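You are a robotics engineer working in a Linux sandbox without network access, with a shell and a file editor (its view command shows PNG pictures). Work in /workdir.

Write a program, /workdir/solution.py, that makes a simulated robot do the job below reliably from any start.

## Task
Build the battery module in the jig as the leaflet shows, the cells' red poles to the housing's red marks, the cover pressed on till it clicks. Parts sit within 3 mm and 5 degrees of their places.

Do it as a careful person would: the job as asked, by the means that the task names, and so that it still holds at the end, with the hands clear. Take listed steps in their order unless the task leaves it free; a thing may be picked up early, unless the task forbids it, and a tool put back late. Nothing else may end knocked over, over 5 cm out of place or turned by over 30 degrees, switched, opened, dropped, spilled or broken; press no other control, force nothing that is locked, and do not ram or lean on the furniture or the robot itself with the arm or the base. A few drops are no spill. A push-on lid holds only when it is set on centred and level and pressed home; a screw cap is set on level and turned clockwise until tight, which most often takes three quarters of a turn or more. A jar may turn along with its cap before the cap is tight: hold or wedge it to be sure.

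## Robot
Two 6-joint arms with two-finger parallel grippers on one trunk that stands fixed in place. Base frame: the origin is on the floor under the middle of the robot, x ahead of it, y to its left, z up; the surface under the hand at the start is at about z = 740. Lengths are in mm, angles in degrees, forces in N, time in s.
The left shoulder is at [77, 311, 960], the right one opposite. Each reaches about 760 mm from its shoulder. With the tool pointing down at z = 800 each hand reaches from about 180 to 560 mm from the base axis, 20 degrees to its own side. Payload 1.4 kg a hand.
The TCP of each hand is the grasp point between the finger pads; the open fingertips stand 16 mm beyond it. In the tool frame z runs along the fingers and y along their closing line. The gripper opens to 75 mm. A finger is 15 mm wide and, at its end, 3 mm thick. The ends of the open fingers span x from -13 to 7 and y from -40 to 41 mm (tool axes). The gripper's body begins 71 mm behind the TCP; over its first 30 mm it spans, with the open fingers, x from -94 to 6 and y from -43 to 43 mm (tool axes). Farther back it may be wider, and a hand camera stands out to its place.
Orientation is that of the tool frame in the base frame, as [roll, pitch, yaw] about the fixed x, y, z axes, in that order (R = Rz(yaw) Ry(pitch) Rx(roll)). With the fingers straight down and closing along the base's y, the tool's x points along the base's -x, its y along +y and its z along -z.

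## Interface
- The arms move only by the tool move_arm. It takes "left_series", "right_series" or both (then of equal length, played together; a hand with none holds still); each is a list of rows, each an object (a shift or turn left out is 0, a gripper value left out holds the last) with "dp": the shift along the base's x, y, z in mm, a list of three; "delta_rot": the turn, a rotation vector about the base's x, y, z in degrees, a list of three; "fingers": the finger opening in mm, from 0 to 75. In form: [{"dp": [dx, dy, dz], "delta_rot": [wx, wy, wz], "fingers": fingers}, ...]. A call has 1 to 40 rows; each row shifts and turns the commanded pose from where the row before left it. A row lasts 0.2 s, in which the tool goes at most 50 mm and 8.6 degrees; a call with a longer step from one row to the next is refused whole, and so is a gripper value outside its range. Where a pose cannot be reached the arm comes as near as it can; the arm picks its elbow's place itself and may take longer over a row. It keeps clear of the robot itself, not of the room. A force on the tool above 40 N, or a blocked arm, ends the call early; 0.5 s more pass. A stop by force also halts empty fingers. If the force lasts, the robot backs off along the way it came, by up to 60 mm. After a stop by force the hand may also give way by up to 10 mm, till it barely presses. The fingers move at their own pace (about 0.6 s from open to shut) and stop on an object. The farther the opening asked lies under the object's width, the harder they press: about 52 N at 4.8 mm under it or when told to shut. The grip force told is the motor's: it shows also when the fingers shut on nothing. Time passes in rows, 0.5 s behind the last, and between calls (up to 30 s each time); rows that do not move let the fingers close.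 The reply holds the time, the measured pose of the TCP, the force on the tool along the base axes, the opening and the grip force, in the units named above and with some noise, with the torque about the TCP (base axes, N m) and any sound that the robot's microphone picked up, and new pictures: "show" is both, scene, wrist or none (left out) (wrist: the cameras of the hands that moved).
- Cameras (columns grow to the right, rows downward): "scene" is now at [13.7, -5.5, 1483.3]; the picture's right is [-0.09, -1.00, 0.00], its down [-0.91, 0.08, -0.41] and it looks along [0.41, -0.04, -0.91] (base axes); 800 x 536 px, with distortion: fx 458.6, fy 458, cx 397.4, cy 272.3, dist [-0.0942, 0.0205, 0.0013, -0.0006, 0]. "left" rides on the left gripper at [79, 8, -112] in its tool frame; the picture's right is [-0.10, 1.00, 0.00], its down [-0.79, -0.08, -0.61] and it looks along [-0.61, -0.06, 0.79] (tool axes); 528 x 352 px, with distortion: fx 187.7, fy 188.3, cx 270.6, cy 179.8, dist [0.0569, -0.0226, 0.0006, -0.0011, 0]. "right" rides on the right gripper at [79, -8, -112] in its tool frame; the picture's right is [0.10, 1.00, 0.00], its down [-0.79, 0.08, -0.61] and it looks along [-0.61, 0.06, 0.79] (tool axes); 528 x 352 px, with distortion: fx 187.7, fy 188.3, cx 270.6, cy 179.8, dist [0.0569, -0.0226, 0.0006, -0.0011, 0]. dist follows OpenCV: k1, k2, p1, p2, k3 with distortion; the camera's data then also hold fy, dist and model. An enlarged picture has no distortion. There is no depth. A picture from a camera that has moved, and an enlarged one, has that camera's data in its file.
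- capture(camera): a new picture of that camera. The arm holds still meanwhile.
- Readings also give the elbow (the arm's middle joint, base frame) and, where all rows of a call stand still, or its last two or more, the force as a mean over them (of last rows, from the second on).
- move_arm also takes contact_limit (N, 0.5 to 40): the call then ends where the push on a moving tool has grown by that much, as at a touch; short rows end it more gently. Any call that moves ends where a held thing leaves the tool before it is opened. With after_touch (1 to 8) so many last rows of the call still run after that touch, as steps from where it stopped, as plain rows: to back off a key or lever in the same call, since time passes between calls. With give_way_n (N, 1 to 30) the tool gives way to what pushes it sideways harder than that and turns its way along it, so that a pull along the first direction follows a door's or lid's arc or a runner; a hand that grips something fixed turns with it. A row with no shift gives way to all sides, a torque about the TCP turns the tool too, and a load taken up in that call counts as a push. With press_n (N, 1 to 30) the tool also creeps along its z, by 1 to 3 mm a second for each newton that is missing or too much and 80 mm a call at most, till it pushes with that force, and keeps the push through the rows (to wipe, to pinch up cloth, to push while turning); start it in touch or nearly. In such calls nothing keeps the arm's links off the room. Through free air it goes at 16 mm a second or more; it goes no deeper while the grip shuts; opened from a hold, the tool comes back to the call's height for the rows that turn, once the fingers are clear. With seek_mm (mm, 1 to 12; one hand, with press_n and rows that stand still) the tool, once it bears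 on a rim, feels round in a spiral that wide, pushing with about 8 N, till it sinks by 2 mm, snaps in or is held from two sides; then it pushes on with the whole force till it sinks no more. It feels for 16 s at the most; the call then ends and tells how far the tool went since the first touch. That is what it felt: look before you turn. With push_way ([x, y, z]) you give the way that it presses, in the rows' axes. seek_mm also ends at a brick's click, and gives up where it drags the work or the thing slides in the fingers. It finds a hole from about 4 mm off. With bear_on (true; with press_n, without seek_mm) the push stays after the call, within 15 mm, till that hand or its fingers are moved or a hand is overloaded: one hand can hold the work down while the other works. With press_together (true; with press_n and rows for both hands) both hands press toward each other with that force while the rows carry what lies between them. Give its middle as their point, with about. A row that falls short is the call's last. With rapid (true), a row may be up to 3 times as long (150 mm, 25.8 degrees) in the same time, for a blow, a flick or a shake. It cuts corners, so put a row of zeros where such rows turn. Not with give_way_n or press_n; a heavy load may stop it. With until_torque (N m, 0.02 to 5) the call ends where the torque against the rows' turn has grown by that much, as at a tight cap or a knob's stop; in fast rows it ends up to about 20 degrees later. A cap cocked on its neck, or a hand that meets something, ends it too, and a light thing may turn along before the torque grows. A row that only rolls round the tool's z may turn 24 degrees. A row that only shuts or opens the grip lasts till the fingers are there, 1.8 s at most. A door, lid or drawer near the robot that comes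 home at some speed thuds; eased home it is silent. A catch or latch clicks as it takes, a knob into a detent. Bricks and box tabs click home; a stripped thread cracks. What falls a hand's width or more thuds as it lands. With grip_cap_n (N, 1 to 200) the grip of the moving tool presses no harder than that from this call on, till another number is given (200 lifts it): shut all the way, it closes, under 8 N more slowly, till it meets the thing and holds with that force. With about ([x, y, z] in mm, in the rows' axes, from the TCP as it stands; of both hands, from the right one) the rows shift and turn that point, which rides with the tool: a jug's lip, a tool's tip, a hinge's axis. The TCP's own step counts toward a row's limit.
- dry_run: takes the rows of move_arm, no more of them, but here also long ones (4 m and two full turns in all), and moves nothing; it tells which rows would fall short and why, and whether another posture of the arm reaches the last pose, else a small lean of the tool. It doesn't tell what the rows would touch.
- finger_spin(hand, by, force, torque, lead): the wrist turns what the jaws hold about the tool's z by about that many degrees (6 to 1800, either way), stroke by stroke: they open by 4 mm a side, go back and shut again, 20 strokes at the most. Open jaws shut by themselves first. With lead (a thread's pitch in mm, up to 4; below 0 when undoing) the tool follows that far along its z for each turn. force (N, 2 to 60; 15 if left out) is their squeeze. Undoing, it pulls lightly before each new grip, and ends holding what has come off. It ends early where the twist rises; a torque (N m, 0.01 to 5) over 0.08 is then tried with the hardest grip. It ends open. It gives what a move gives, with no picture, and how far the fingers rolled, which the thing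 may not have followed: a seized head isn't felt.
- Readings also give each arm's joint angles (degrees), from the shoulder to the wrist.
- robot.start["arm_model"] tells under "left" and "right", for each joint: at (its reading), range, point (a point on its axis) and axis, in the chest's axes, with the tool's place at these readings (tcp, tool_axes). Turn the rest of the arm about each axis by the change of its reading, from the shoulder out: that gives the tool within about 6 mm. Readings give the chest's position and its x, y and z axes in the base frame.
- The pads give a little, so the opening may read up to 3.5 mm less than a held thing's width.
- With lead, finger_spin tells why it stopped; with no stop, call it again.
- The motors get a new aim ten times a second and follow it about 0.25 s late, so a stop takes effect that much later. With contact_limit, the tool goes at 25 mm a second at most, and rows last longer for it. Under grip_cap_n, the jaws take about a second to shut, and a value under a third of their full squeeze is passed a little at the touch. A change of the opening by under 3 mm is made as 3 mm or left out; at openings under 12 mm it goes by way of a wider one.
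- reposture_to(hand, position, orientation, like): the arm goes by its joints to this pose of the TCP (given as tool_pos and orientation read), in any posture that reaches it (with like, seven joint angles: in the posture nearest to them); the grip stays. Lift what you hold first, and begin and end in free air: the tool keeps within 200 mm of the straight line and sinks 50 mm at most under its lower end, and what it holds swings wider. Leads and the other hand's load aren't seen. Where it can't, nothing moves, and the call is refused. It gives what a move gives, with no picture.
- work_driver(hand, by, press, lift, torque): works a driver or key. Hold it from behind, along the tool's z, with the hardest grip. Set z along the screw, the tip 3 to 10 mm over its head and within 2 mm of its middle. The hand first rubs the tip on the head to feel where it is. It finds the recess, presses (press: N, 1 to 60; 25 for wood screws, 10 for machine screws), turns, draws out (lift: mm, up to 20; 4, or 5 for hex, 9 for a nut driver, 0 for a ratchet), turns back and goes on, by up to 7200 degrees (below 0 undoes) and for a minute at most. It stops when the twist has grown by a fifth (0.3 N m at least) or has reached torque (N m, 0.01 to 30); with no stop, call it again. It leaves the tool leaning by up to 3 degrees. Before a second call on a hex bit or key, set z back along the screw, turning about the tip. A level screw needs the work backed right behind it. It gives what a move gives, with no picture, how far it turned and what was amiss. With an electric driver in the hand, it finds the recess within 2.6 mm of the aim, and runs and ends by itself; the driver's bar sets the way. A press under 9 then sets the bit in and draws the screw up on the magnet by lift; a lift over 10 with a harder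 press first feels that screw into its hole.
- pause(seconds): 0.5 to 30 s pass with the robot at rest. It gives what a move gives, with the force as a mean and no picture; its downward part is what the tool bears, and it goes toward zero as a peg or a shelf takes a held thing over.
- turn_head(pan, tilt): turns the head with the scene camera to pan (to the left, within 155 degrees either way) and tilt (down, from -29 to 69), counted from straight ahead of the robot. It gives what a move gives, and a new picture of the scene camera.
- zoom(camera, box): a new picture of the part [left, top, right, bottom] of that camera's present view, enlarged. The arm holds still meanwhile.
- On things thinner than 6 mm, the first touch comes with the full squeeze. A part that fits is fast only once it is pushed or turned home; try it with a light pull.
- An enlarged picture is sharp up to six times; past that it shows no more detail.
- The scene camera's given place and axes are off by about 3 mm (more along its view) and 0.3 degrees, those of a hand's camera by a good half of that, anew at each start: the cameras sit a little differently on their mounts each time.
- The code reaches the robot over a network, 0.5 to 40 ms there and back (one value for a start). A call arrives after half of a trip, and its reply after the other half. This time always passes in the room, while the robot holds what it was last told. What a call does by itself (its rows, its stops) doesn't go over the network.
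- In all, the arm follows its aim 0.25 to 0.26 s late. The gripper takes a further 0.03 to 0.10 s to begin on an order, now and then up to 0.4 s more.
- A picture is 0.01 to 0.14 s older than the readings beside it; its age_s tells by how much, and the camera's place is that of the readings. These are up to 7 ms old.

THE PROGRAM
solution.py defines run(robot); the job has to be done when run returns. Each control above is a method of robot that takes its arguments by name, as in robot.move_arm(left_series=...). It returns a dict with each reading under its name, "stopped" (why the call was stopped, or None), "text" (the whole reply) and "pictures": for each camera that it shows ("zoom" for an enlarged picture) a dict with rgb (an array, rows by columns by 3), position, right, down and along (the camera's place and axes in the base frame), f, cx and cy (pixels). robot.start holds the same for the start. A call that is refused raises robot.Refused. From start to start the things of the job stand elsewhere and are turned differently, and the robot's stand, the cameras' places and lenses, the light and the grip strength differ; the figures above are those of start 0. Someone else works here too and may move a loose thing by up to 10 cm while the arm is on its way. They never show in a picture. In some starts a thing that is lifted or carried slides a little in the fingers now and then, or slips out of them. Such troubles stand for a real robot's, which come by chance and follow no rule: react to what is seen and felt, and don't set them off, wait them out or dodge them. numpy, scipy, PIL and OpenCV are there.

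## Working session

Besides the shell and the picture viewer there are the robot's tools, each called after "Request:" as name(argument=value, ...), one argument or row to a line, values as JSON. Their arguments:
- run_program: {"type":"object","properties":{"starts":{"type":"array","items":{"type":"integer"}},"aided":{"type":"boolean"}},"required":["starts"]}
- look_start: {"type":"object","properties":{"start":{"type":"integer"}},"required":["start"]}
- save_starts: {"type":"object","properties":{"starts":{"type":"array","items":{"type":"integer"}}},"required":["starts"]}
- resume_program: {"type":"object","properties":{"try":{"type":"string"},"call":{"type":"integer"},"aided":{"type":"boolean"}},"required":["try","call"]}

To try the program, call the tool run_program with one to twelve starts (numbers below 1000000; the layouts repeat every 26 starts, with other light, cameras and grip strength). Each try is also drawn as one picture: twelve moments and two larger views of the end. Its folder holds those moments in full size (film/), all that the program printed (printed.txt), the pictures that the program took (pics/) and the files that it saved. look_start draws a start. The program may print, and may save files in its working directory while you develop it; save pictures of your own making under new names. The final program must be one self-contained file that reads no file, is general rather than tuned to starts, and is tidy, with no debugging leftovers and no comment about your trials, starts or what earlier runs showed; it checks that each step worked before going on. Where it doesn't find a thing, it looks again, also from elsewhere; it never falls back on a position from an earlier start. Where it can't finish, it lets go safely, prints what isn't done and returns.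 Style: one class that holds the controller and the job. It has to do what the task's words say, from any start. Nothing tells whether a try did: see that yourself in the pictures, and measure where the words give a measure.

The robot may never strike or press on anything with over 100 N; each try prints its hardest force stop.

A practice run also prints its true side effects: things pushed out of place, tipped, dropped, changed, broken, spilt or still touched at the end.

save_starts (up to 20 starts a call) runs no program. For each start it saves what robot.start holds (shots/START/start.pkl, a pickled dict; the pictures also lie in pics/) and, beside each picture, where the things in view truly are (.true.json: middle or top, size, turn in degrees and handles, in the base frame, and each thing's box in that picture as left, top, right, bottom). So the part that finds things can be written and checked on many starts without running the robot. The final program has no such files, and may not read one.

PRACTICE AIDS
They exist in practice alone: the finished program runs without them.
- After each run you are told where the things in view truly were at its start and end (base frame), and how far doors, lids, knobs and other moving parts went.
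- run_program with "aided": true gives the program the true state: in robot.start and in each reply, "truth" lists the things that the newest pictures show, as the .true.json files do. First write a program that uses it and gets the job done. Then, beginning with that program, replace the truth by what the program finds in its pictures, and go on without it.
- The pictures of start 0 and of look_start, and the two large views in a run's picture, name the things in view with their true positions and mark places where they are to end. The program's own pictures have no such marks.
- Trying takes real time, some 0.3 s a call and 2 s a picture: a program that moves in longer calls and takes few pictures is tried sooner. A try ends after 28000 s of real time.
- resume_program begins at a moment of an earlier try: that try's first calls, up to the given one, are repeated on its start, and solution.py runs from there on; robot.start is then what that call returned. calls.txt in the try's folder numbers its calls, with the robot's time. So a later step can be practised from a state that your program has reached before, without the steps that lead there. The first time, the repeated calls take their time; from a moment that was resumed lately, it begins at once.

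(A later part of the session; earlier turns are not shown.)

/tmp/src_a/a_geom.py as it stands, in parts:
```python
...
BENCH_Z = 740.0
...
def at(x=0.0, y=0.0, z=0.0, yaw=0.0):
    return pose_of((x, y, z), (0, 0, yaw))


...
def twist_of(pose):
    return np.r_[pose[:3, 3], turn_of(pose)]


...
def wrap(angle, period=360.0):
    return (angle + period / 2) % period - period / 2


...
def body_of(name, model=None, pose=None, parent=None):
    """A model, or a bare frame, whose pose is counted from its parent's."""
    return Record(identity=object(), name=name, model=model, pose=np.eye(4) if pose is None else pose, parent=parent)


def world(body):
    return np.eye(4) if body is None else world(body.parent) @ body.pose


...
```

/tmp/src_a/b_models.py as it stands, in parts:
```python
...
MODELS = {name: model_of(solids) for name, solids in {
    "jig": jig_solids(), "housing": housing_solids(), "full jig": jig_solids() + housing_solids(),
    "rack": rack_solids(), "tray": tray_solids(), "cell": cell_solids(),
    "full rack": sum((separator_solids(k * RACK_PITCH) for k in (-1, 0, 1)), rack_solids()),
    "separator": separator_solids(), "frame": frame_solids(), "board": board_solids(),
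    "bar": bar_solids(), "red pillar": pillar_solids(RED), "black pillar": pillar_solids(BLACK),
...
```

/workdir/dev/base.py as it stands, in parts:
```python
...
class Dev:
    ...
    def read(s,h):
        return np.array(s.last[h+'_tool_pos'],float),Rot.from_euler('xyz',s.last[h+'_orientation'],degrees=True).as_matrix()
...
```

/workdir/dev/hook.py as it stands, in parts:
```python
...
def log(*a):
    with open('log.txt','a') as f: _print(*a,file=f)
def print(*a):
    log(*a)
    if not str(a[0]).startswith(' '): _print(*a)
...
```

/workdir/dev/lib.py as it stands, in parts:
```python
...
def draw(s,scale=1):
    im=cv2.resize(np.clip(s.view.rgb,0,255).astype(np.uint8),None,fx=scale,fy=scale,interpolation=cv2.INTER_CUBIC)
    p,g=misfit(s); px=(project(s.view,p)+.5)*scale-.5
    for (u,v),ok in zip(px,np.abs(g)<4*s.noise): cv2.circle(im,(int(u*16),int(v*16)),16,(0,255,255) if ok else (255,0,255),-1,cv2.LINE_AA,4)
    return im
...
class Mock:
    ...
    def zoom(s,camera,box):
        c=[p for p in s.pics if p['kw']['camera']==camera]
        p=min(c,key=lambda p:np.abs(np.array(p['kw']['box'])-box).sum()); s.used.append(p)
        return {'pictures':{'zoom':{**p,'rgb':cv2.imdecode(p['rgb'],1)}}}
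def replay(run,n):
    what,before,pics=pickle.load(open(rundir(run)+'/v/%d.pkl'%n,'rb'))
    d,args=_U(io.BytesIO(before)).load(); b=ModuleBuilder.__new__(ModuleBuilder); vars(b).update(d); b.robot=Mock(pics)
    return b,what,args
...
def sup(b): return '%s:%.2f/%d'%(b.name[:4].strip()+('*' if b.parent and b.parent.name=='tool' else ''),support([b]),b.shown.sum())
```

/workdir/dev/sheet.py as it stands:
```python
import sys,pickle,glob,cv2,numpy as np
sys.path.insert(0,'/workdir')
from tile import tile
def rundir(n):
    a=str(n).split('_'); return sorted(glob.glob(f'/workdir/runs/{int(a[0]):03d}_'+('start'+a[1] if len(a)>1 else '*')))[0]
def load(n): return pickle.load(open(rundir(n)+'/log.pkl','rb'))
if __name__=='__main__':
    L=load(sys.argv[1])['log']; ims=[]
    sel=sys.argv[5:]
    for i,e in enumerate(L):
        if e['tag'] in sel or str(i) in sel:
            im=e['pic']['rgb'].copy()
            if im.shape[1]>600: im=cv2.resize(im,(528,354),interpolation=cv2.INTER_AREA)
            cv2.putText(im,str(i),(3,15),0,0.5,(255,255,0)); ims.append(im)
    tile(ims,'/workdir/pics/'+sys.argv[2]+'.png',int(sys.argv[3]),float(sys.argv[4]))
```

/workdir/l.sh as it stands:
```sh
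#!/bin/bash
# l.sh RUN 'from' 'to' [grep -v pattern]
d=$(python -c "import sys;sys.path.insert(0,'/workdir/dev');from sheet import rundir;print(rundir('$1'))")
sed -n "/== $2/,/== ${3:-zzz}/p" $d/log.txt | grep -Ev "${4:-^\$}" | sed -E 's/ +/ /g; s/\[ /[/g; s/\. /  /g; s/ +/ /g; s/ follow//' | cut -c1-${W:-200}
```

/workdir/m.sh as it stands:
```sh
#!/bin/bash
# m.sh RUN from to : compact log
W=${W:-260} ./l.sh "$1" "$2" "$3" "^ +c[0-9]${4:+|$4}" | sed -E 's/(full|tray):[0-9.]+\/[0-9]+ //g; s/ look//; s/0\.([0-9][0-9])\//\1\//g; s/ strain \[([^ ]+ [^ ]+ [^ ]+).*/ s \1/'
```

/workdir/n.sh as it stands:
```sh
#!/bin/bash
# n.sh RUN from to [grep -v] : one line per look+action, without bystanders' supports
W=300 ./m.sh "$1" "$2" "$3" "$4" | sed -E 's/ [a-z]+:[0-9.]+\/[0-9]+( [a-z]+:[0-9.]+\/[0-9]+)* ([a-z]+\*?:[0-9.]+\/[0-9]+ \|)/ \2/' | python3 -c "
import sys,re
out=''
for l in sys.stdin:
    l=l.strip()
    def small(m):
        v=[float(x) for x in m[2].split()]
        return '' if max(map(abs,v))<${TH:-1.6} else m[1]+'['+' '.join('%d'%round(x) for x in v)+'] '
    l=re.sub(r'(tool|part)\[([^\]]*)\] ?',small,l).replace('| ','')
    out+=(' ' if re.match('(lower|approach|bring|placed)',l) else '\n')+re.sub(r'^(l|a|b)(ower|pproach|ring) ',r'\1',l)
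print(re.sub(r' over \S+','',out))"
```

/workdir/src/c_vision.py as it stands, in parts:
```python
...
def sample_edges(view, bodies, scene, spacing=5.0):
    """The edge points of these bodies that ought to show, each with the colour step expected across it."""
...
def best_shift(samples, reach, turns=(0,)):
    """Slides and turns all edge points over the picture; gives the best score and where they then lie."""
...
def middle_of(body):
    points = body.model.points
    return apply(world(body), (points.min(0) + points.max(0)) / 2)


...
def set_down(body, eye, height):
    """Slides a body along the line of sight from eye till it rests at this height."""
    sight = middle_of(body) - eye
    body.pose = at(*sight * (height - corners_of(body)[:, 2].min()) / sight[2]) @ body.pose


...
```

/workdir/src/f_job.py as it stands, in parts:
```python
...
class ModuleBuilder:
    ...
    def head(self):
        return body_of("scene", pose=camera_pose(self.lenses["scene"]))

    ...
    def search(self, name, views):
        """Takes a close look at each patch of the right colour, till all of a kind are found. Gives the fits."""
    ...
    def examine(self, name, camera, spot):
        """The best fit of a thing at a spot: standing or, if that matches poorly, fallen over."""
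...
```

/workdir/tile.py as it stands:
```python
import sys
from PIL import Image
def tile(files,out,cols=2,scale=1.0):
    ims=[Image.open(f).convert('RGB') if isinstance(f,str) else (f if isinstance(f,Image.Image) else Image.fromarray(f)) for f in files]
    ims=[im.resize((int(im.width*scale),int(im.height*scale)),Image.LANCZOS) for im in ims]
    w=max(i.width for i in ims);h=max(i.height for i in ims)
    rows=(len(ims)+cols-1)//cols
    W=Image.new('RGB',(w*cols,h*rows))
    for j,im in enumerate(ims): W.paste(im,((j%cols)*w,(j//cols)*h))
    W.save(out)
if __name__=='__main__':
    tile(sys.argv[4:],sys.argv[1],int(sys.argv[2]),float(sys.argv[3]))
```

```bash
cd /workdir && W=140 ./l.sh 30_9 'frame' 'board' 'has|examine' | sed -n '/#284/,/#286/p' | grep -E "^ c"; echo; W=140 ./l.sh 30_9 'frame' 'board' 'has|examine' | sed -n '/#293/,/#295/p' | grep -E "^ c"; echo; for s in 0 1 2 4 10 12 13; do W=140 ./l.sh 30_$s 'frame' 'board' | grep -E "choose|set_fingers pick" | head -2 | cut -c1-120; done
```

```text
 c867 nudge r 1 [603.8 -207.6 761.1] F [7.4 0.9 6.8] w 17.2 0.0 
 c869 set_fingers pick r 2 [606.4 -206.9 763.5] F [9.5 -0.2 3 ] w 1.6 55.9 stopped in row 1 (right hand): the force on the tool passed its l
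 c870 draw_back r 1 [606.5 -206.8 763.5] F [9.8 0.7 2.4] w 2.4 5.4 stops so far: 1, the hardest at 40 N
 c871 set_fingers draw_back r 2 [606.5 -206.4 763.9] F [2.1 0.3 2.1] w 7.2 0.0 stops so far: 1, the hardest at 40 N
 c872 draw_back r 6 [605.3 -206.6 779.3] F [-0.3 0.2 -2.9] w 7.2 0.1 stops so far: 1, the hardest at 40 N
 c873 glide r 2 [604.6 -206.9 793.9] F [10.6 0.5 -2.6] w 59.6 0.1 stops so far: 1, the hardest at 40 N
 c874 travel r 40 [246 -471.5 921.2] F [4 -2.3 0.7] w 74.8 0.0 stops so far: 1, the hardest at 40 N

 c899 set_fingers pick r 2 [607.6 -208.5 762.4] F [-7.6 -1 3.9] w 1.6 55.9 stops so far: 1, the hardest at 40 N
 c900 glide r 6 [607.3 -209.9 784.4] F [-7.5 -0.5 -1.1] w 1.6 55.8 stops so far: 1, the hardest at 40 N
 c902 travel r 38 [336.8 -61 791.5] F [-3.3 -1.8 1.7] w 1.6 56.0 stops so far: 1, the hardest at 40 N

 #298 choose [631.6 -197 740.4 -0.1 -0.2 -2.4] right merit 10.6 q [10.4 85.1 0 91.4 14.5 -76.8] 0.0s
 c990 set_fingers pick r 2 [601 -198.2 760 ] F [2.2 0.7 2.1] w 1.8 51.9 
 #263 choose [626.1 -162 740.3 -0.1 -0.2 -3.3] right merit 10.1 q [5.4 81.8 11.6 84.2 14.7 99 ] FERRY [365.6 -55 740 0 0
 c837 set_fingers pick r 2 [600.6 -157.7 762.7] F [9.3 0.6 4.4] w 1.7 54.8 
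 #284 choose [630 -170.5 739.7 0 -0 -9.7] right merit 13.6 q [11.5 85.6 0 88.9 14 -68.2] FERRY [369.4 -47.7 740 0 0 0 ] 
 c885 set_fingers pick r 2 [654.4 -182.4 760.2] F [3.8 1.9 2.9] w 2.3 54.1 
 #279 choose [658.8 -209.7 739.5 0.1 0.1 33.7] right merit 5.0 q [17.4 87.8 0 88 -14.3 -106.8] FERRY [359.5 -46.7 740 0 
 #285 choose [654.6 -132 739.7 0 0 33.1] right merit 3.3 q [14.6 85.6 0 99.3 14.3 -109.1] 2.3s
 #271 choose [612.3 -293.2 740.1 0 -0 -179.9] right merit 11.2 q [1.1 85.3 0 94.9 -15 91.1] 0.0s
 c853 set_fingers pick r 2 [643.8 -291.9 762.1] F [-9.5 -0.4 6.9] w 3.2 52.2 
 #289 choose [611.8 -193.5 739.9 0 0 19.4] right merit 9.2 q [10.1 85 0 97.5 14.8 -99.7] 0.0s
 c915 set_fingers pick r 2 [596.9 -201.5 761.8] F [-12 -1.7 0.9] w 1.7 60.0 
 #268 choose [617 -249.1 740 -0 -0.1 -0.8] right merit 10.0 q [5.1 77.9 14.3 86.2 14.9 -83.9] 0.0s
 c855 set_fingers pick r 2 [580 -255.5 759.4] F [-12 0.1 4.1] w 1.6 56.8 
```

```bash
cd /workdir && ./n.sh 30_13 'board' 'bar 1' 'has|examine' | cut -c1-150 | head -50; W=140 ./l.sh 30_13 'board' 'bar 1' 'has|examine' | grep -E "^ c" | head -14
```

```text
== board call 912 t 1182
#291 choose [546.6 -250.2 740.1 -0 -0 0.7] right merit 1.9 q [8.5 44.4 84.1 21.7 -3.9 6.8] FERRY [374.1 -51.7 740 0 0 0 ] 0.3s
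#292 d14 boar:74/70 tool[-3 -1 3 -1 1 -1] part[0 0 2 0 0 -1] T[18 -5 -14 0 0.] a[4.7 -0.6 -40.3 1.6 -1.8 0.1] [0 0 0.]
#293 d4 boar:00/21 tool[1 2 0 0 -1 0] T[18 -5 -14 0 0.] a[-1.9 -0.5 -13.6 0.7 1.4 0.8] [3 -1.1 0.3]
#294 d4 boar:00/19 T[8 -5 -10 0 60.] a[-4.2 -0.4 -5 -0.2 1 0.9] [3.1 0.6 0.3]
#295 d13 boar:00/8 T[8 -5 -10 0 60.]
#296 d4 boar:00/8 T[8 -5 -10 0 60.] a[-4.8 -0.3 -4.3 -0.2 0.8 0.4] [6 0.9 0.6]
#297 d13 boar:00/7 T[8 -5 -10 0 60.]
#298 d4 boar:00/7 T[8 -5 -10 0 60.] a[-4.9 -0 -4.1 -0.3 1.1 0.3] [9.1 0.8 1.2]
#299 d13 boar:06/14 part[0 5 0 0 0 0] T[8 -0 -9 0 59.]
#300 d4 boar:06/14 part[0 5 0 0 0 0] T[8 -0 -9 0 59.] a[-4.9 4.8 -3.8 -0.5 1.8 0.5] [11.6 0.9 1.7]
#301 d4 boar:05/18 tool[0 -2 0 0 0 0] part[0 2 0 0 0 0] T[8 1 -10 0 58.] a[-4.6 6.6 -3.6 -0.5 2.4 0.9] [13.8 0.2 1.9]
#302 d13 boar:10/17 T[8 -1 -9 -0 58.]
#303 d4 boar:10/17 T[8 -1 -9 -0 58.] a[-2.8 4.5 -4.7 -0.1 2.8 -0.1] [15.3 -0.8 3.4]
#304 d4 boar:04/20 T[9 -2 -9 -0 57.] a[-2.4 2.9 -4.6 -0 3.2 0.1] [16.9 -1.2 4.2]
#305 d13 boar:11/15 part[0 4 3 0 0 1] T[8 1 -6 1 57.]
#306 d4 boar:11/15 part[0 4 3 0 0 1] T[8 1 -6 1 57.] a[-3.4 5.2 -1.4 -0.1 3.5 1.2] [17.5 -0.7 7.5]
#307 d4 boar:18/24 part[1 3 0 0 0 0] T[9 1 -5 1 56.] a[-2.6 4.9 -0.9 -0.1 3.8 0.9] [19.3 -0.8 6.4]
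#308 d4 boar:14/24 part[0 2 0 0 0 0] T[9 0 -6 1 56.] a[-1.7 4.6 -1.1 -0 4.2 0.9] [20.7 -1.8 5.4]
#309 d8 boar*:32/93 tool[-2 0 -2 0 0 1] part[-3 0 -3 1 -1 0] T[11 -1 -1 1 55.]
#310 d12 boar*:33/81 tool[0 1 4 0 0 0] T[7 -4 -1 1 56.] b[3.9 0.1 -3.6 -0.3 1 -1 ] [0 0 0.] l[4.1 0 -28.6 -0.3 1 -1 ] s 0 0 0
#311 d3 boar*:28/112 T[9 -3 -1 -1 56.] l[-3.4 -3 -24.4 -0.7 1.2 0.5] s 1.4 1 -0.1
#312 d3 boar*:32/111 T[9 -1 -1 0 57.] l[-3.8 -1.9 -22 -0.5 0.3 -0.2] s 1.5 0.7 0.5
#313 d3 boar*:11/81 T[9 -2 -1 -0 57.] l[-0.6 0.9 -18.5 0.1 -0.7 0.1] s 0.1 0.1 0.1
#314 d3 boar*:10/79 T[9 -2 -0 -0 58.] l[2.9 2 -14.2 0.4 -1.5 0.2] s -1.1 -0.6 -0.2
#315 d3 boar*:12/80 T[9 -2 -0 -0 57.] l[1.1 0.2 -12.2 -0 -0.7 0.1] s -0.3 -0.2 0.2
#316 d3 boar*:13/81 T[9 -2 -0 -0 56.] l[0.8 0.4 -10 -0 -0.6 0.3] s -0.3 0.2 0
#317 d3 boar*:30/108 T[9 -1 -1 -0 56.] l[0.3 -0.8 -6.6 -0.4 -0.2 0.3] s -0 -0.1 -0.1
#318 d3 boar*:30/108 T[10 -1 0 -0 56.] l[0 -1.1 -4.4 -0.5 -0.2 0.3] s 0.3 0 -0
#319 d3 boar*:30/106 T[10 -1 -0 -0 56.] l[-0.1 -1.1 -4 -0.3 0 -0 ] s 0.7 0.3 0.7
#320 choose [374.9 -50.5 740 0 0 0.1] right merit 14.2 q [45.8 34.7 102.8 19 -22.3 41 ] 0.0s
#321 d14 boar:91/125 tool[0 -1 -2 0 0 0] part[-11 -1 -1 0 0 1] T[9 -2 -1 -0 0.] a[-9.6 2.7 -39.7 1.3 0.8 0.7] [0 0 0.]
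#322 d4 boar:96/125 tool[2 -1 0 0 0 0] T[10 -2 -1 0 0.] a[-6 1.3 -14 -0.6 0.6 0.3] [2.1 1 -1.1]
#323 d4 boar:96/123 T[10 -1 -1 -0 0.] a[-4.6 -1.3 -14.4 -0.8 0.4 -0.2] [2.8 1.6 -0.2]
#324 d4 boar:96/118 T[10 -1 -1 -0 0.] a[-0.4 -1.4 -13.9 0 -0.4 -0.7] [-0.9 1.1 -0.7]
#325 d4 boar:95/116 T[10 -1 -1 -0 0.] a[3 1.9 -6 0.3 -0.9 -0.3] [-3.2 -2.5 0.7]
#326 d4 boar:96/115 T[10 -1 -1 -0 0.] a[3 1.8 -4.1 0.4 -1 -0.3] [-4 -4 0.7]
#327 d4 boar:97/114 T[10 -1 -1 -0 0.] a[0.6 -0.8 -3.6 0.2 -0.8 -0.4] [-3 -2.6 0.8]
#328 d4 boar:97/113 T[10 -1 -1 -1 0.] a[0.7 -0.5 -0.2 0.4 -1 -0.4] [-3.4 -2.9 0.6]
#329 d8 boar*:96/89 tool[-1 -2 -1 0 0 0] T[9 -1 -1 -0 1.]
#330 d12 boar*:87/147 tool[-2 1 1 0 0 -1] T[10 -1 -0 0 1.] b[4.1 0.9 -4.2 0.6 -0.8 1.4] [0 0 0.] l[3.2 1 -47.2 0.6 -0.8 1.7] s 0 0 0
#331 d3 boar*:91/157 T[8 -1 1 -0 1.] l[4.5 1.8 -41.3 0.4 -0.9 0.2] s -0.7 -0.7 -1
#332 d3 boar*:93/166 T[9 -2 -1 -0 1.] l[0.5 0.7 -37.8 0.6 -1 0.1] s -0.7 -0.3 -0.4
#333 d3 boar*:91/187 T[9 -1 -2 -1 0.] l[0 1.2 -28.7 1.2 -0.8 0.6] s -0.5 -0.6 -1.8
#334 d3 boar*:88/172 T[9 -1 -1 -0 1.] l[0.1 0.4 -25.3 -0 0.1 0.1] s -0.1 0.1 -0.4
#335 d3 boar*:95/164 T[9 -1 -1 0 1.] l[-0.4 -0.1 -22.9 -0.4 0.6 -0.1] s 0.3 0 0.5
#336 d3 boar*:91/175 T[9 -1 -0 0 1.] l[-0.2 -1 -22.3 -0.4 0.6 0.1] s 0.1 0.3 1.4
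#337 d3 boar*:89/182 T[9 -1 -0 0 1.] l[-1.4 -1 -19.5 -0.6 0.3 -0.2] s 0.7 0.5 1
#338 d3 boar*:93/180 T[9 -1 -0 0 1.] l[-0.3 -0.2 -16.2 -0.4 0.3 -0.3] s 0.1 0.3 0.3
 c913 travel r 35 [527.1 -235.9 800.7] F [0.8 -0.4 2.7] w 38.1 0.1 
 c916 nudge r 10 [533.6 -237.5 774.1] F [-1.8 0.4 2.8] w 38.1 0.1 
 c918 nudge r 3 [535.3 -237.3 765.8] F [-7.1 -0.6 1.9] w 38.1 0.1 
 c920 nudge r 1 [535.7 -237.2 764.9] F [3.7 1.2 1.6] w 38.1 0.1 
 c923 nudge r 1 [535.9 -237.4 764.7] F [7.2 1.3 -0.1] w 38.1 0.2 
 c926 nudge r 2 [535.5 -237.3 764.6] F [8.1 1.1 -1.9] w 38.2 0.6 
 c929 nudge r 2 [534.8 -235.1 764.3] F [7.1 -1.7 -0.9] w 38.1 0.1 
 c931 nudge r 2 [533.5 -232.2 765.4] F [9 -0.7 -0.7] w 38.0 0.0 
 c934 nudge r 2 [533.4 -229.9 765.2] F [8.5 -1.8 -0.2] w 38.0 0.0 
 c936 nudge r 2 [533.3 -228.5 764.4] F [4.8 -1.2 2.7] w 38.0 0.0 
 c939 nudge r 2 [533 -225.5 764.2] F [6.5 -1.1 1.4] w 38.0 0.2 
 c941 nudge r 2 [532.9 -223.6 764.5] F [8.1 -1 -0.4] w 38.0 0.1 
 c943 set_fingers pick r 2 [532.7 -220.9 765 ] F [9 -0.1 0 ] w 20.9 55.8 
 c944 glide r 9 [534.3 -221.5 786.2] F [0.2 0.4 -3.1] w 20.9 56.2 
```

```bash
cd /workdir && grep -E "has|examine tray|choose" runs/030_start13/log.txt | sed -E 's/ +/ /g' | cut -c1-150 | grep -vE "cell|separ" | head -40; grep -h "has tray" runs/029*/log.txt runs/030*/log.txt | sed -E 's/ +/ /g' | sort | uniq | head -30
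```

```text
 examine tray scene [ 503. -297.] tray:0.35/155 0.28 [ 514.1 -295.2 748. 0. -0. -2. ] 0.4s
 examine tray scene [ 570. -307.] tray:0.88/158 0.77 [ 513.5 -295.9 747.9 0. -0. -0. ] 0.6s
 has full jig [523.8 -51.6 747.5 -0. 0. -0. ] full:0.95/518 
 has housing [523.8 -51.6 747.5 -0. 0. -0. ] 
 has full rack [628.4 182.3 747.8 -0. -0. 0. ] full:0.66/403 
 has cover [ 635. -405.5 740. -0. 0. 9.5] cove:0.87/512 T[ 9. -1. 0. 0. 0.]
 has frame [ 617.2 -249.3 740. -0. -0. -0.8] fram:0.83/224 T[ 9. -1. 0. 0. 0.]
 has bar [ 492.4 -371.7 740. -0. -0. -0. ] bar:0.92/79 T[13. -5. -8. -0. 0.]
 has bar [ 493.5 -226.4 740. -0. -0. -2.1] bar:0.78/84 T[14. -3. -8. -0. 0.]
 has bar [ 506.7 -306. 740. -0. -0. -7.8] bar:0.80/81 T[14. -4. -8. 0. 0.]
 has red pillar [ 542.8 -334.4 740. -0. 0. -5. ] red:0.92/45 T[14. -4. -7. -5. 0.]
 has black pillar [ 542.8 -385. 740. -0. 0. 6. ] blac:0.89/52 T[14. -5. -7. 6. 0.]
 has board [ 548. -251.2 740.1 -0. -0. 0. ] boar:0.93/118 T[ 19. -6. -15. 0. 0.]
 has tray [ 513.5 -295.9 747.9 0. -0. -0. ] tray:0.88/158 
 #2 choose [431. 96.9 740. -0. -0. 11.9] right merit 13.9 q [ 40.5 56.2 49.3 55.3 31. -56. ] 0.0s
 #31 choose [408.3 225.2 739.9 0. -0. 19.2] left merit 14.7 q [ 12.5 26.2 101.5 39.5 -7.8 30.8] FERRY [374.1 -51. 740. 0. 0. 30. ] 0.6s
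 #48 choose [374.2 -51.4 740. -0. -0. 29.8] right merit 14.4 q [35.9 36.2 81.2 63.7 -9.9 96.2] 0.0s
 #79 choose [530.7 182.1 740.1 0. -0. -20.2] left merit 14.3 q [ 19.3 56.2 49.3 74.5 -0. -90.9] FERRY [373.8 -6.5 740. 0. 0. 60. ] 0.7s
 #98 choose [374.8 -7.1 740. 0. -0. 60.3] right merit 14.3 q [ 47.8 39.1 77.2 57.6 -25.3 76.2] 0.0s
 #127 choose [523.5 254.6 740. 0. -0. -11. ] left merit 14.8 q [ 5.6 46.3 67.1 51.6 1.4 -5.2] FERRY [373.7 -6.6 740. 0. 0. -30. ] 0.6s
 #143 choose [374.9 -5.7 740. -0. -0. -30.7] right merit 14.9 q [ 42.3 34.6 85.1 41.1 5.7 -15.9] 0.0s
 #172 choose [629. 137.1 747.9 2. -0. 0. ] left merit 14.1 q [ 19.5 53.3 60.6 26.2 -14.4 13.5] 0.0s
 #205 choose [627.3 182.1 747.8 2.1 -0. 0. ] left merit 14.1 q [ 14.7 50. 67.1 22.1 -11.4 9.7] 0.0s
 #238 choose [627.6 227.2 747.8 -1.8 -0. 0.1] left merit 14.3 q [ 7.9 47.5 72. 18.6 -4. 7.2] 0.0s
 #268 choose [ 617. -249.1 740. -0. -0.1 -0.8] right merit 10.0 q [ 5.1 77.9 14.3 86.2 14.9 -83.9] 0.0s
 #291 choose [ 546.6 -250.2 740.1 -0. -0. 0.7] right merit 1.9 q [ 8.5 44.4 84.1 21.7 -3.9 6.8] FERRY [374.1 -51.7 740. 0. 0. 0. ] 0.3s
 #320 choose [374.9 -50.5 740. 0. 0. 0.1] right merit 14.2 q [ 45.8 34.7 102.8 19. -22.3 41. ] 0.0s
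 #347 choose [ 496.9 -224.3 740.1 -0. 0. -3.4] right merit 14.7 q [10. 45.6 77.2 42.6 -3.4 12.9] FERRY [374.1 -96.6 740. 0. 0. 30. ] 0.7s
 #365 choose [374.4 -96.8 740. 0. 0. 29.9] right merit 14.7 q [ 33.3 26.7 117.2 6.2 -1.7 3. ] 0.0s
 #390 choose [ 510.5 -307.3 740.2 0. -0. -6. ] right merit 14.8 q [-0.9 46.8 74.8 43.4 -1.3 4.9] FERRY [374. -96.3 740. 0. 0. 30. ] 0.7s
 #410 choose [373.7 -95.9 740. 0. 0. 29.5] right merit 14.7 q [ 33.6 26.7 117.2 6.2 -2. 3.5] 0.0s
 #436 choose [ 493.6 -372.7 740.1 -0. 0. 0.8] right merit 14.8 q [ -9.6 44.8 78.6 41.8 2.7 -10.1] FERRY [374.1 -96.8 740. 0. 0. 30. ] 0.7s
 #454 choose [374. -96.7 740. -0. 0. 29.4] right merit 14.7 q [ 33.5 26.6 117.3 6.2 -2.1 3.6] 0.0s
 #480 choose [ 543.1 -334.3 740. 0. 0. -94.8] right merit 14.5 q [-3.9 39.6 93.7 10.7 -0.5 0.7] 0.1s
 #508 choose [ 550.3 -386.6 740.2 0. 0.1 -83.4] right merit 14.6 q [ -9.6 62.8 41.7 65.9 2.8 -15.9] 0.1s
 #532 choose [ 635.4 -405.2 739.9 -0.1 -0.4 9.4] right merit 14.3 q [-12.6 57. 47.2 42.4 12.4 -18.3] 0.0s
The module is built and its cover has clicked.
 has tray [ 494.6 -291.5 748. 0. 0. -0.2] tray:0.59/163 
 has tray [ 497.8 -291.3 748. -0. 0. -0.1] tray:0.72/159 
 has tray [ 499.1 -303.4 747.8 0. -0. -0.2] tray:0.86/39 
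 has tray [ 499.1 -303.4 747.8 0. -0. -0.2] tray:0.89/161 
 has tray [ 499.7 -288.8 747.9 0. 0. 0.3] tray:0.00/0 
 has tray [ 499.7 -288.8 747.9 0. 0. 0.3] tray:0.72/160 
 has tray [ 499.8 -288.7 747.9 0. 0. 0.2] tray:0.14/25 
 has tray [ 499.8 -288.7 747.9 0. 0. 0.2] tray:0.65/157 
 has tray [ 499.8 -288.7 747.9 0. 0. 0.2] tray:0.81/17 
 has tray [ 500.5 -287.8 748. 0. 0. 0.1] tray:0.56/159 
 has tray [ 501.8 -292.3 748. 0. 0. 0.1] tray:0.71/160 
 has tray [ 502.4 -292.5 748. 0. 0. 0. ] tray:0.00/0 
 has tray [ 502.4 -292.5 748. 0. 0. 0. ] tray:0.27/81 
 has tray [ 502.4 -292.5 748. 0. 0. 0. ] tray:0.59/160 
 has tray [ 502.6 -292.5 748. 0. 0. 0.1] tray:0.39/29 
 has tray [ 502.6 -292.5 748. 0. 0. 0.1] tray:0.66/160 
 has tray [ 504.5 -295.8 748.2 -0. -0. 0. ] tray:0.89/160 
 has tray [ 506. -298.9 747.9 0. -0. 0. ] tray:0.91/161 
 has tray [ 506.5 -296.1 748. -0. -0. -0. ] tray:0.45/40 
 has tray [ 506.5 -296.1 748. -0. -0. -0. ] tray:0.74/15 
 has tray [ 506.5 -296.1 748. -0. -0. -0. ] tray:0.89/162 
 has tray [ 508.5 -296.6 748. -0. -0. 0.1] tray:0.00/12 
 has tray [ 508.5 -296.6 748. -0. -0. 0.1] tray:0.89/157 
 has tray [ 508.8 -288.9 747.9 0. 0. 0.1] tray:0.00/0 
 has tray [ 508.8 -288.9 747.9 0. 0. 0.1] tray:0.74/159 
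 has tray [ 509.3 -297.9 747.9 -0. -0. -0.1] tray:0.73/41 
 has tray [ 509.3 -297.9 747.9 -0. -0. -0.1] tray:0.91/158 
 has tray [ 513.5 -295.9 747.9 0. -0. -0. ] tray:0.88/158 
```

```bash
cd /workdir && cat > dev/t31.py <<'EOF'
"""supports of the target (approach) and of the held part (lower)"""
import sys,glob,re,numpy as np
from collections import defaultdict
D=defaultdict(list)
for r in sys.argv[1:]:
  for d in sorted(glob.glob('/workdir/runs/%03d_start*'%int(r))):
    L=open(d+'/log.txt').read().split('\n')
    for a,b in zip(L,L[1:]):
        m=re.search(r'#(\d+) .* ([a-z]+)(\*?):([\d.]+)/(\d+) \|',a)
        if m and re.match('   (approach|lower|bring|placed)',b): D[m[2],b.split()[0][0].replace('b','l')].append((float(m[4]),int(m[5]),'%s_%s#%s'%(r,d.split('start')[1],m[1])))
for k,v in sorted(D.items()):
    v.sort(); s=np.array([x[0] for x in v]); n=np.array([x[1] for x in v])
    seen=set(); ex=[]
    for x in v:
        if x[2].split('#')[0] not in seen and len(ex)<4: seen.add(x[2].split('#')[0]); ex.append('%.2f/%d@%s'%x)
    print(*k,len(v),np.percentile(s,[2,10,50]).round(2),np.percentile(n,[0,5,50]).round(),*ex)
EOF
python dev/t31.py 29 30; cat dev/sv.py
```

```text
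bar a 225 [0.59 0.65 0.75] [28. 42. 73.] 0.50/44@29_5#356 0.55/40@29_7#376 0.55/52@30_9#357 0.59/28@30_13#395
bar l 774 [0.38 0.51 0.72] [ 8. 19. 60.] 0.19/12@29_7#442 0.28/14@29_3#406 0.29/13@30_2#373 0.32/53@29_8#369
bar p 42 [0.62 0.65 0.74] [34. 37. 51.] 0.62/35@30_0#418 0.62/57@30_10#347 0.63/42@30_2#374 0.64/73@29_8#399
blac a 62 [0.88 0.89 0.92] [38. 39. 47.] 0.85/44@29_7#471 0.89/40@29_11#501 0.89/40@29_3#480 0.89/41@29_5#448
blac l 213 [0.63 0.71 0.82] [15. 21. 35.] 0.56/21@30_9#477 0.60/38@29_7#476 0.62/17@29_5#467 0.62/49@30_10#435
blac p 14 [0.74 0.79 0.84] [36. 39. 50.] 0.73/52@30_0#462 0.78/36@29_7#490 0.80/47@30_9#480 0.80/50@29_3#496
boar a 82 [0.   0.11 0.94] [  7.  17. 102.] 0.00/7@30_13#298 0.86/98@30_9#338 0.88/100@29_5#334 0.89/92@29_8#330
boar l 235 [0.29 0.87 0.91] [ 79. 112. 162.] 0.10/79@30_13#314 0.79/106@30_12#335 0.82/130@30_9#352 0.82/148@30_1#328
boar p 14 [0.95 0.95 0.96] [211. 212. 220.] 0.95/211@29_3#383 0.95/216@29_5#351 0.95/218@29_8#348 0.95/222@29_11#397
cell a 563 [0.71 0.76 0.88] [ 37. 115. 133.] 0.68/145@30_12#52 0.69/137@29_8#132 0.69/139@30_0#43 0.70/129@30_2#8
cell l 1989 [0.69 0.74 0.84] [ 12.  71. 130.] 0.47/96@29_4#38 0.56/87@30_2#49 0.58/140@29_7#9 0.58/151@30_9#57
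cell p 64 [0.64 0.69 0.8 ] [ 20.  30. 120.] 0.60/136@29_7#33 0.64/130@30_10#46 0.64/144@30_4#30 0.65/133@29_11#34
cove a 57 [0.85 0.87 0.91] [165. 182. 392.] 0.83/410@30_10#447 0.85/393@29_8#473 0.85/706@30_2#527 0.85/788@29_7#492
cove l 379 [0.83 0.86 0.9 ] [173. 253. 546.] 0.81/518@30_12#483 0.81/576@29_3#518 0.83/615@29_11#541 0.83/704@29_5#488
cove p 14 [0.91 0.92 0.94] [234. 287. 476.] 0.90/315@30_2#563 0.92/509@29_3#528 0.93/344@29_8#504 0.93/443@30_12#497
fram a 111 [0.71 0.77 0.89] [116. 180. 242.] 0.71/116@29_11#339 0.71/206@30_4#280 0.73/157@29_8#288 0.73/282@30_2#299
fram l 365 [0.75 0.78 0.83] [149. 163. 228.] 0.71/186@30_10#291 0.73/243@30_13#279 0.74/187@29_9#341 0.75/221@30_4#304
fram p 20 [0.72 0.75 0.83] [147. 170. 210.] 0.72/217@30_10#296 0.73/195@30_13#290 0.75/147@29_9#356 0.76/188@29_11#326
red a 65 [0.69 0.78 0.89] [32. 32. 42.] 0.61/42@30_1#411 0.69/35@29_11#475 0.70/36@29_8#429 0.75/36@30_0#423
red l 243 [0.47 0.55 0.73] [15. 22. 38.] 0.39/42@29_8#431 0.42/15@30_9#457 0.43/17@30_12#439 0.43/19@29_5#440
red p 14 [0.65 0.7  0.76] [33. 34. 42.] 0.64/41@30_9#458 0.69/38@29_8#448 0.71/44@30_12#440 0.72/43@29_7#468
sepa l 1365 [0.35 0.46 0.66] [ 8. 13. 22.] 0.17/19@30_13#253 0.19/22@29_9#293 0.20/21@30_12#268 0.21/10@29_11#200
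sepa p 48 [0.46 0.54 0.75] [13. 14. 27.] 0.44/23@29_6#270 0.46/22@30_13#267 0.48/25@29_8#228 0.53/47@30_9#212
"""offline survey on mosaics of saved head pictures"""
from lib import *
def truth_of(start):
    j=json.load(open('/workdir/shots/%d/pics/000_scene.true.json'%(start%26)))['things']; return j
TN={'cell':'prismatic cell','separator':'cell separator','frame':'pole frame','board':'sense board','bar':'bus bar','red pillar':'red terminal pillar','black pillar':'black terminal pillar','cover':'vented cover'}
FIX={'full jig':(515,-50),'tray':(505,-295),'full rack':(620,185)}
def is_true(b,truth):
    if b.name in FIX: return np.linalg.norm(b.pose[:2,3]-FIX[b.name])<22 and abs(wrap(yaw_of(b.pose),KINDS[b.name].period))<4
    return any(t['name']==TN[b.name] and np.linalg.norm(middle_of(b)[:2]-t['centre'][:2])<20 and (upright(world(b))==(t['tilt']<20)) and (not upright(world(b)) or abs(wrap(yaw_of(world(b))-t['yaw']-90,KINDS[b.name].period))<8) for t in truth)
class Mosaic:
    Refused=KeyError
    def __init__(s,pics,lens): s.pics=sorted(pics,key=lambda p:p['f']); s.lens=lens; s.n=0
    def zoom(s,camera,box):
        L=s.lens; K=np.array([[L['f'],0,L['cx']],[0,L['f'],L['cy']],[0,0,1]]); l,t,r,b=box; s.n+=1
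        c=cv2.undistortPoints(np.array([[l,t],[r,t],[l,b],[r,b]],float)[:,None],K,np.array(L['dist'],float))[:,0]
        lo,hi=c.min(0),c.max(0); f=min(800/(hi-lo)[0],536/(hi-lo)[1]); cx,cy=np.array([400,268])-f*(lo+hi)/2
        out=np.zeros((536,800,3),np.uint8)+np.uint8(100)
        for p in s.pics:
            k=p['f']/f; M=np.array([[k,0,p['cx']-.5-k*(cx-.5)],[0,k,p['cy']-.5-k*(cy-.5)]])
            w=cv2.warpAffine(p['rgb'],M,(800,536),flags=cv2.WARP_INVERSE_MAP|cv2.INTER_CUBIC,borderMode=cv2.BORDER_REPLICATE)
            m=cv2.warpAffine(np.ones(p['rgb'].shape[:2],np.float32),M,(800,536),flags=cv2.WARP_INVERSE_MAP|cv2.INTER_LINEAR)>.999
            out[m]=w[m]
        return {'pictures':{'zoom':{**L,'f':f,'cx':cx,'cy':cy,'rgb':out}}}
def setup(run):
    calls=[l.split() for l in open(rundir(run)+'/calls.txt')]; first=next(int(c[0]) for c in calls[3:] if c[-1]!='zoom' and int(c[0])>8)
    pics=[]
    for n in range(6,first):
        try: p=pic(run,n)
        except IndexError: continue
        if p['position'][2]>1400: p['rgb']=np.ascontiguousarray(p['rgb']); pics.append(p)
    st=pickle.load(open('/workdir/shots/0/start.pkl','rb'))
    L=json.load(open(rundir(run)+'/pics/000_scene.json')); r=Mosaic(pics,{**pics[0],**{k:L[k] for k in ('f','cx','cy','dist')}}); r.start=st; b=ModuleBuilder(r); b.lenses['scene']=r.lens
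    rep=dict(st)
    for side in SIDES:
        p=mirrored(side,b.PARK); rep[side+'_tool_pos']=p[:3,3]; rep[side+'_orientation']=Rotation.from_matrix(p[:3,:3]).as_euler('xyz',degrees=True)
    b.take_readings(rep); b.park=lambda *a:None
    def stop(*a): raise StopIteration
    b.travel=stop
    return b
RUNS=['22_0','22_2']+['23_%d'%k for k in (1,3,4,5,6,7,8,9,10,11)]
if __name__=='__main__':
    import lib; lib.VIV=float(os.environ.get('VIV',1))
    verbose='-v' in sys.argv
    for run in [a for a in sys.argv[1:] if a[0]!='-'] or RUNS:
        b=setup(run); truth=truth_of(int(run.split('_')[1])); ex=b.examine; fits=[]
        def examine(name,*a):
            f=ex(name,*a); fits.append((f.name,f.score,is_true(f,truth)))
            if verbose: print('   ',is_true(f,truth),sup(f),'%.2f'%f.score,getattr(f,'dbg',''),twist_of(f.pose).round(0))
            return f
        b.examine=examine; t=time.time()
        try: b.take_stock()
        except (StopIteration,RuntimeError): pass
        d={k:v for k,v in vars(b).items() if k not in('robot','reply','examine','park','travel')}; pickle.dump(d,open('/workdir/dev/sv_%s.pkl'%run,'wb'))
        print(run,'pics',b.robot.n,'%ds'%(time.time()-t),'missing',list(filter(b.missing,KINDS)),'wrong',[x.name for x in b.things if x.name!='housing' and not is_true(x,truth)],
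              'low',['%s %.2f'%f[:2] for f in sorted([f for f in fits if f[2]],key=lambda f:f[1])[:3]],'false',['%s %.2f'%f[:2] for f in sorted([f for f in fits if not f[2]],key=lambda f:-f[1])[:2]],'tilt %.1f'%max(np.abs(turn_of(x.pose@at(yaw=-yaw_of(x.pose)))).max() for x in b.things),'board z %.0f'%sum(x.pose[2,3] for x in b.things if x.name=='board'),flush=True)
```

```bash
cd /workdir/dev && ls ../shots; cat > t32.py <<'EOF'
from lib import *
b,what,args=replay('30_13',1); print(what,len(b.robot.pics))
f=b.examine('tray',b.head(),np.array([503.,-297,760])); print(f.score,sup(f),twist_of(f.pose))
im=draw(LAST[0][0])
v=b.zoom(b.head(),np.array([503.,-297,760]),100+115); eye=world(v.camera)[:3,3]
reach=v.scale*(8+.3*230)
for yaw in range(0,180,15):
    body=body_of('tray',MODELS['tray'],at(yaw=wrap(yaw,180))); body.pose=at(*np.array([503.,-297,760])-middle_of(body))@body.pose; set_down(body,eye,BENCH_Z+16)
    print(yaw,'%.2f'%best_shift(sample_edges(v,[body],[body]),reach)[0],end='; ')
cv2.imwrite('../pics/a.png',im[...,::-1])
EOF
python t32.py
```

```text
0
1
10
11
12
13
14
15
16
17
18
19
2
3
4
5
6
7
8
9
take_stock 60
0.7112847336344599 tray:0.87/162 [ 513.55 -295.94  747.91    0.01   -0.01   -0.03]
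0 0.56; 15 0.21; 30 0.13; 45 0.08; 60 0.09; 75 0.13; 90 0.24; 105 0.12; 120 0.09; 135 0.10; 150 0.10; 165 0.20; 
```

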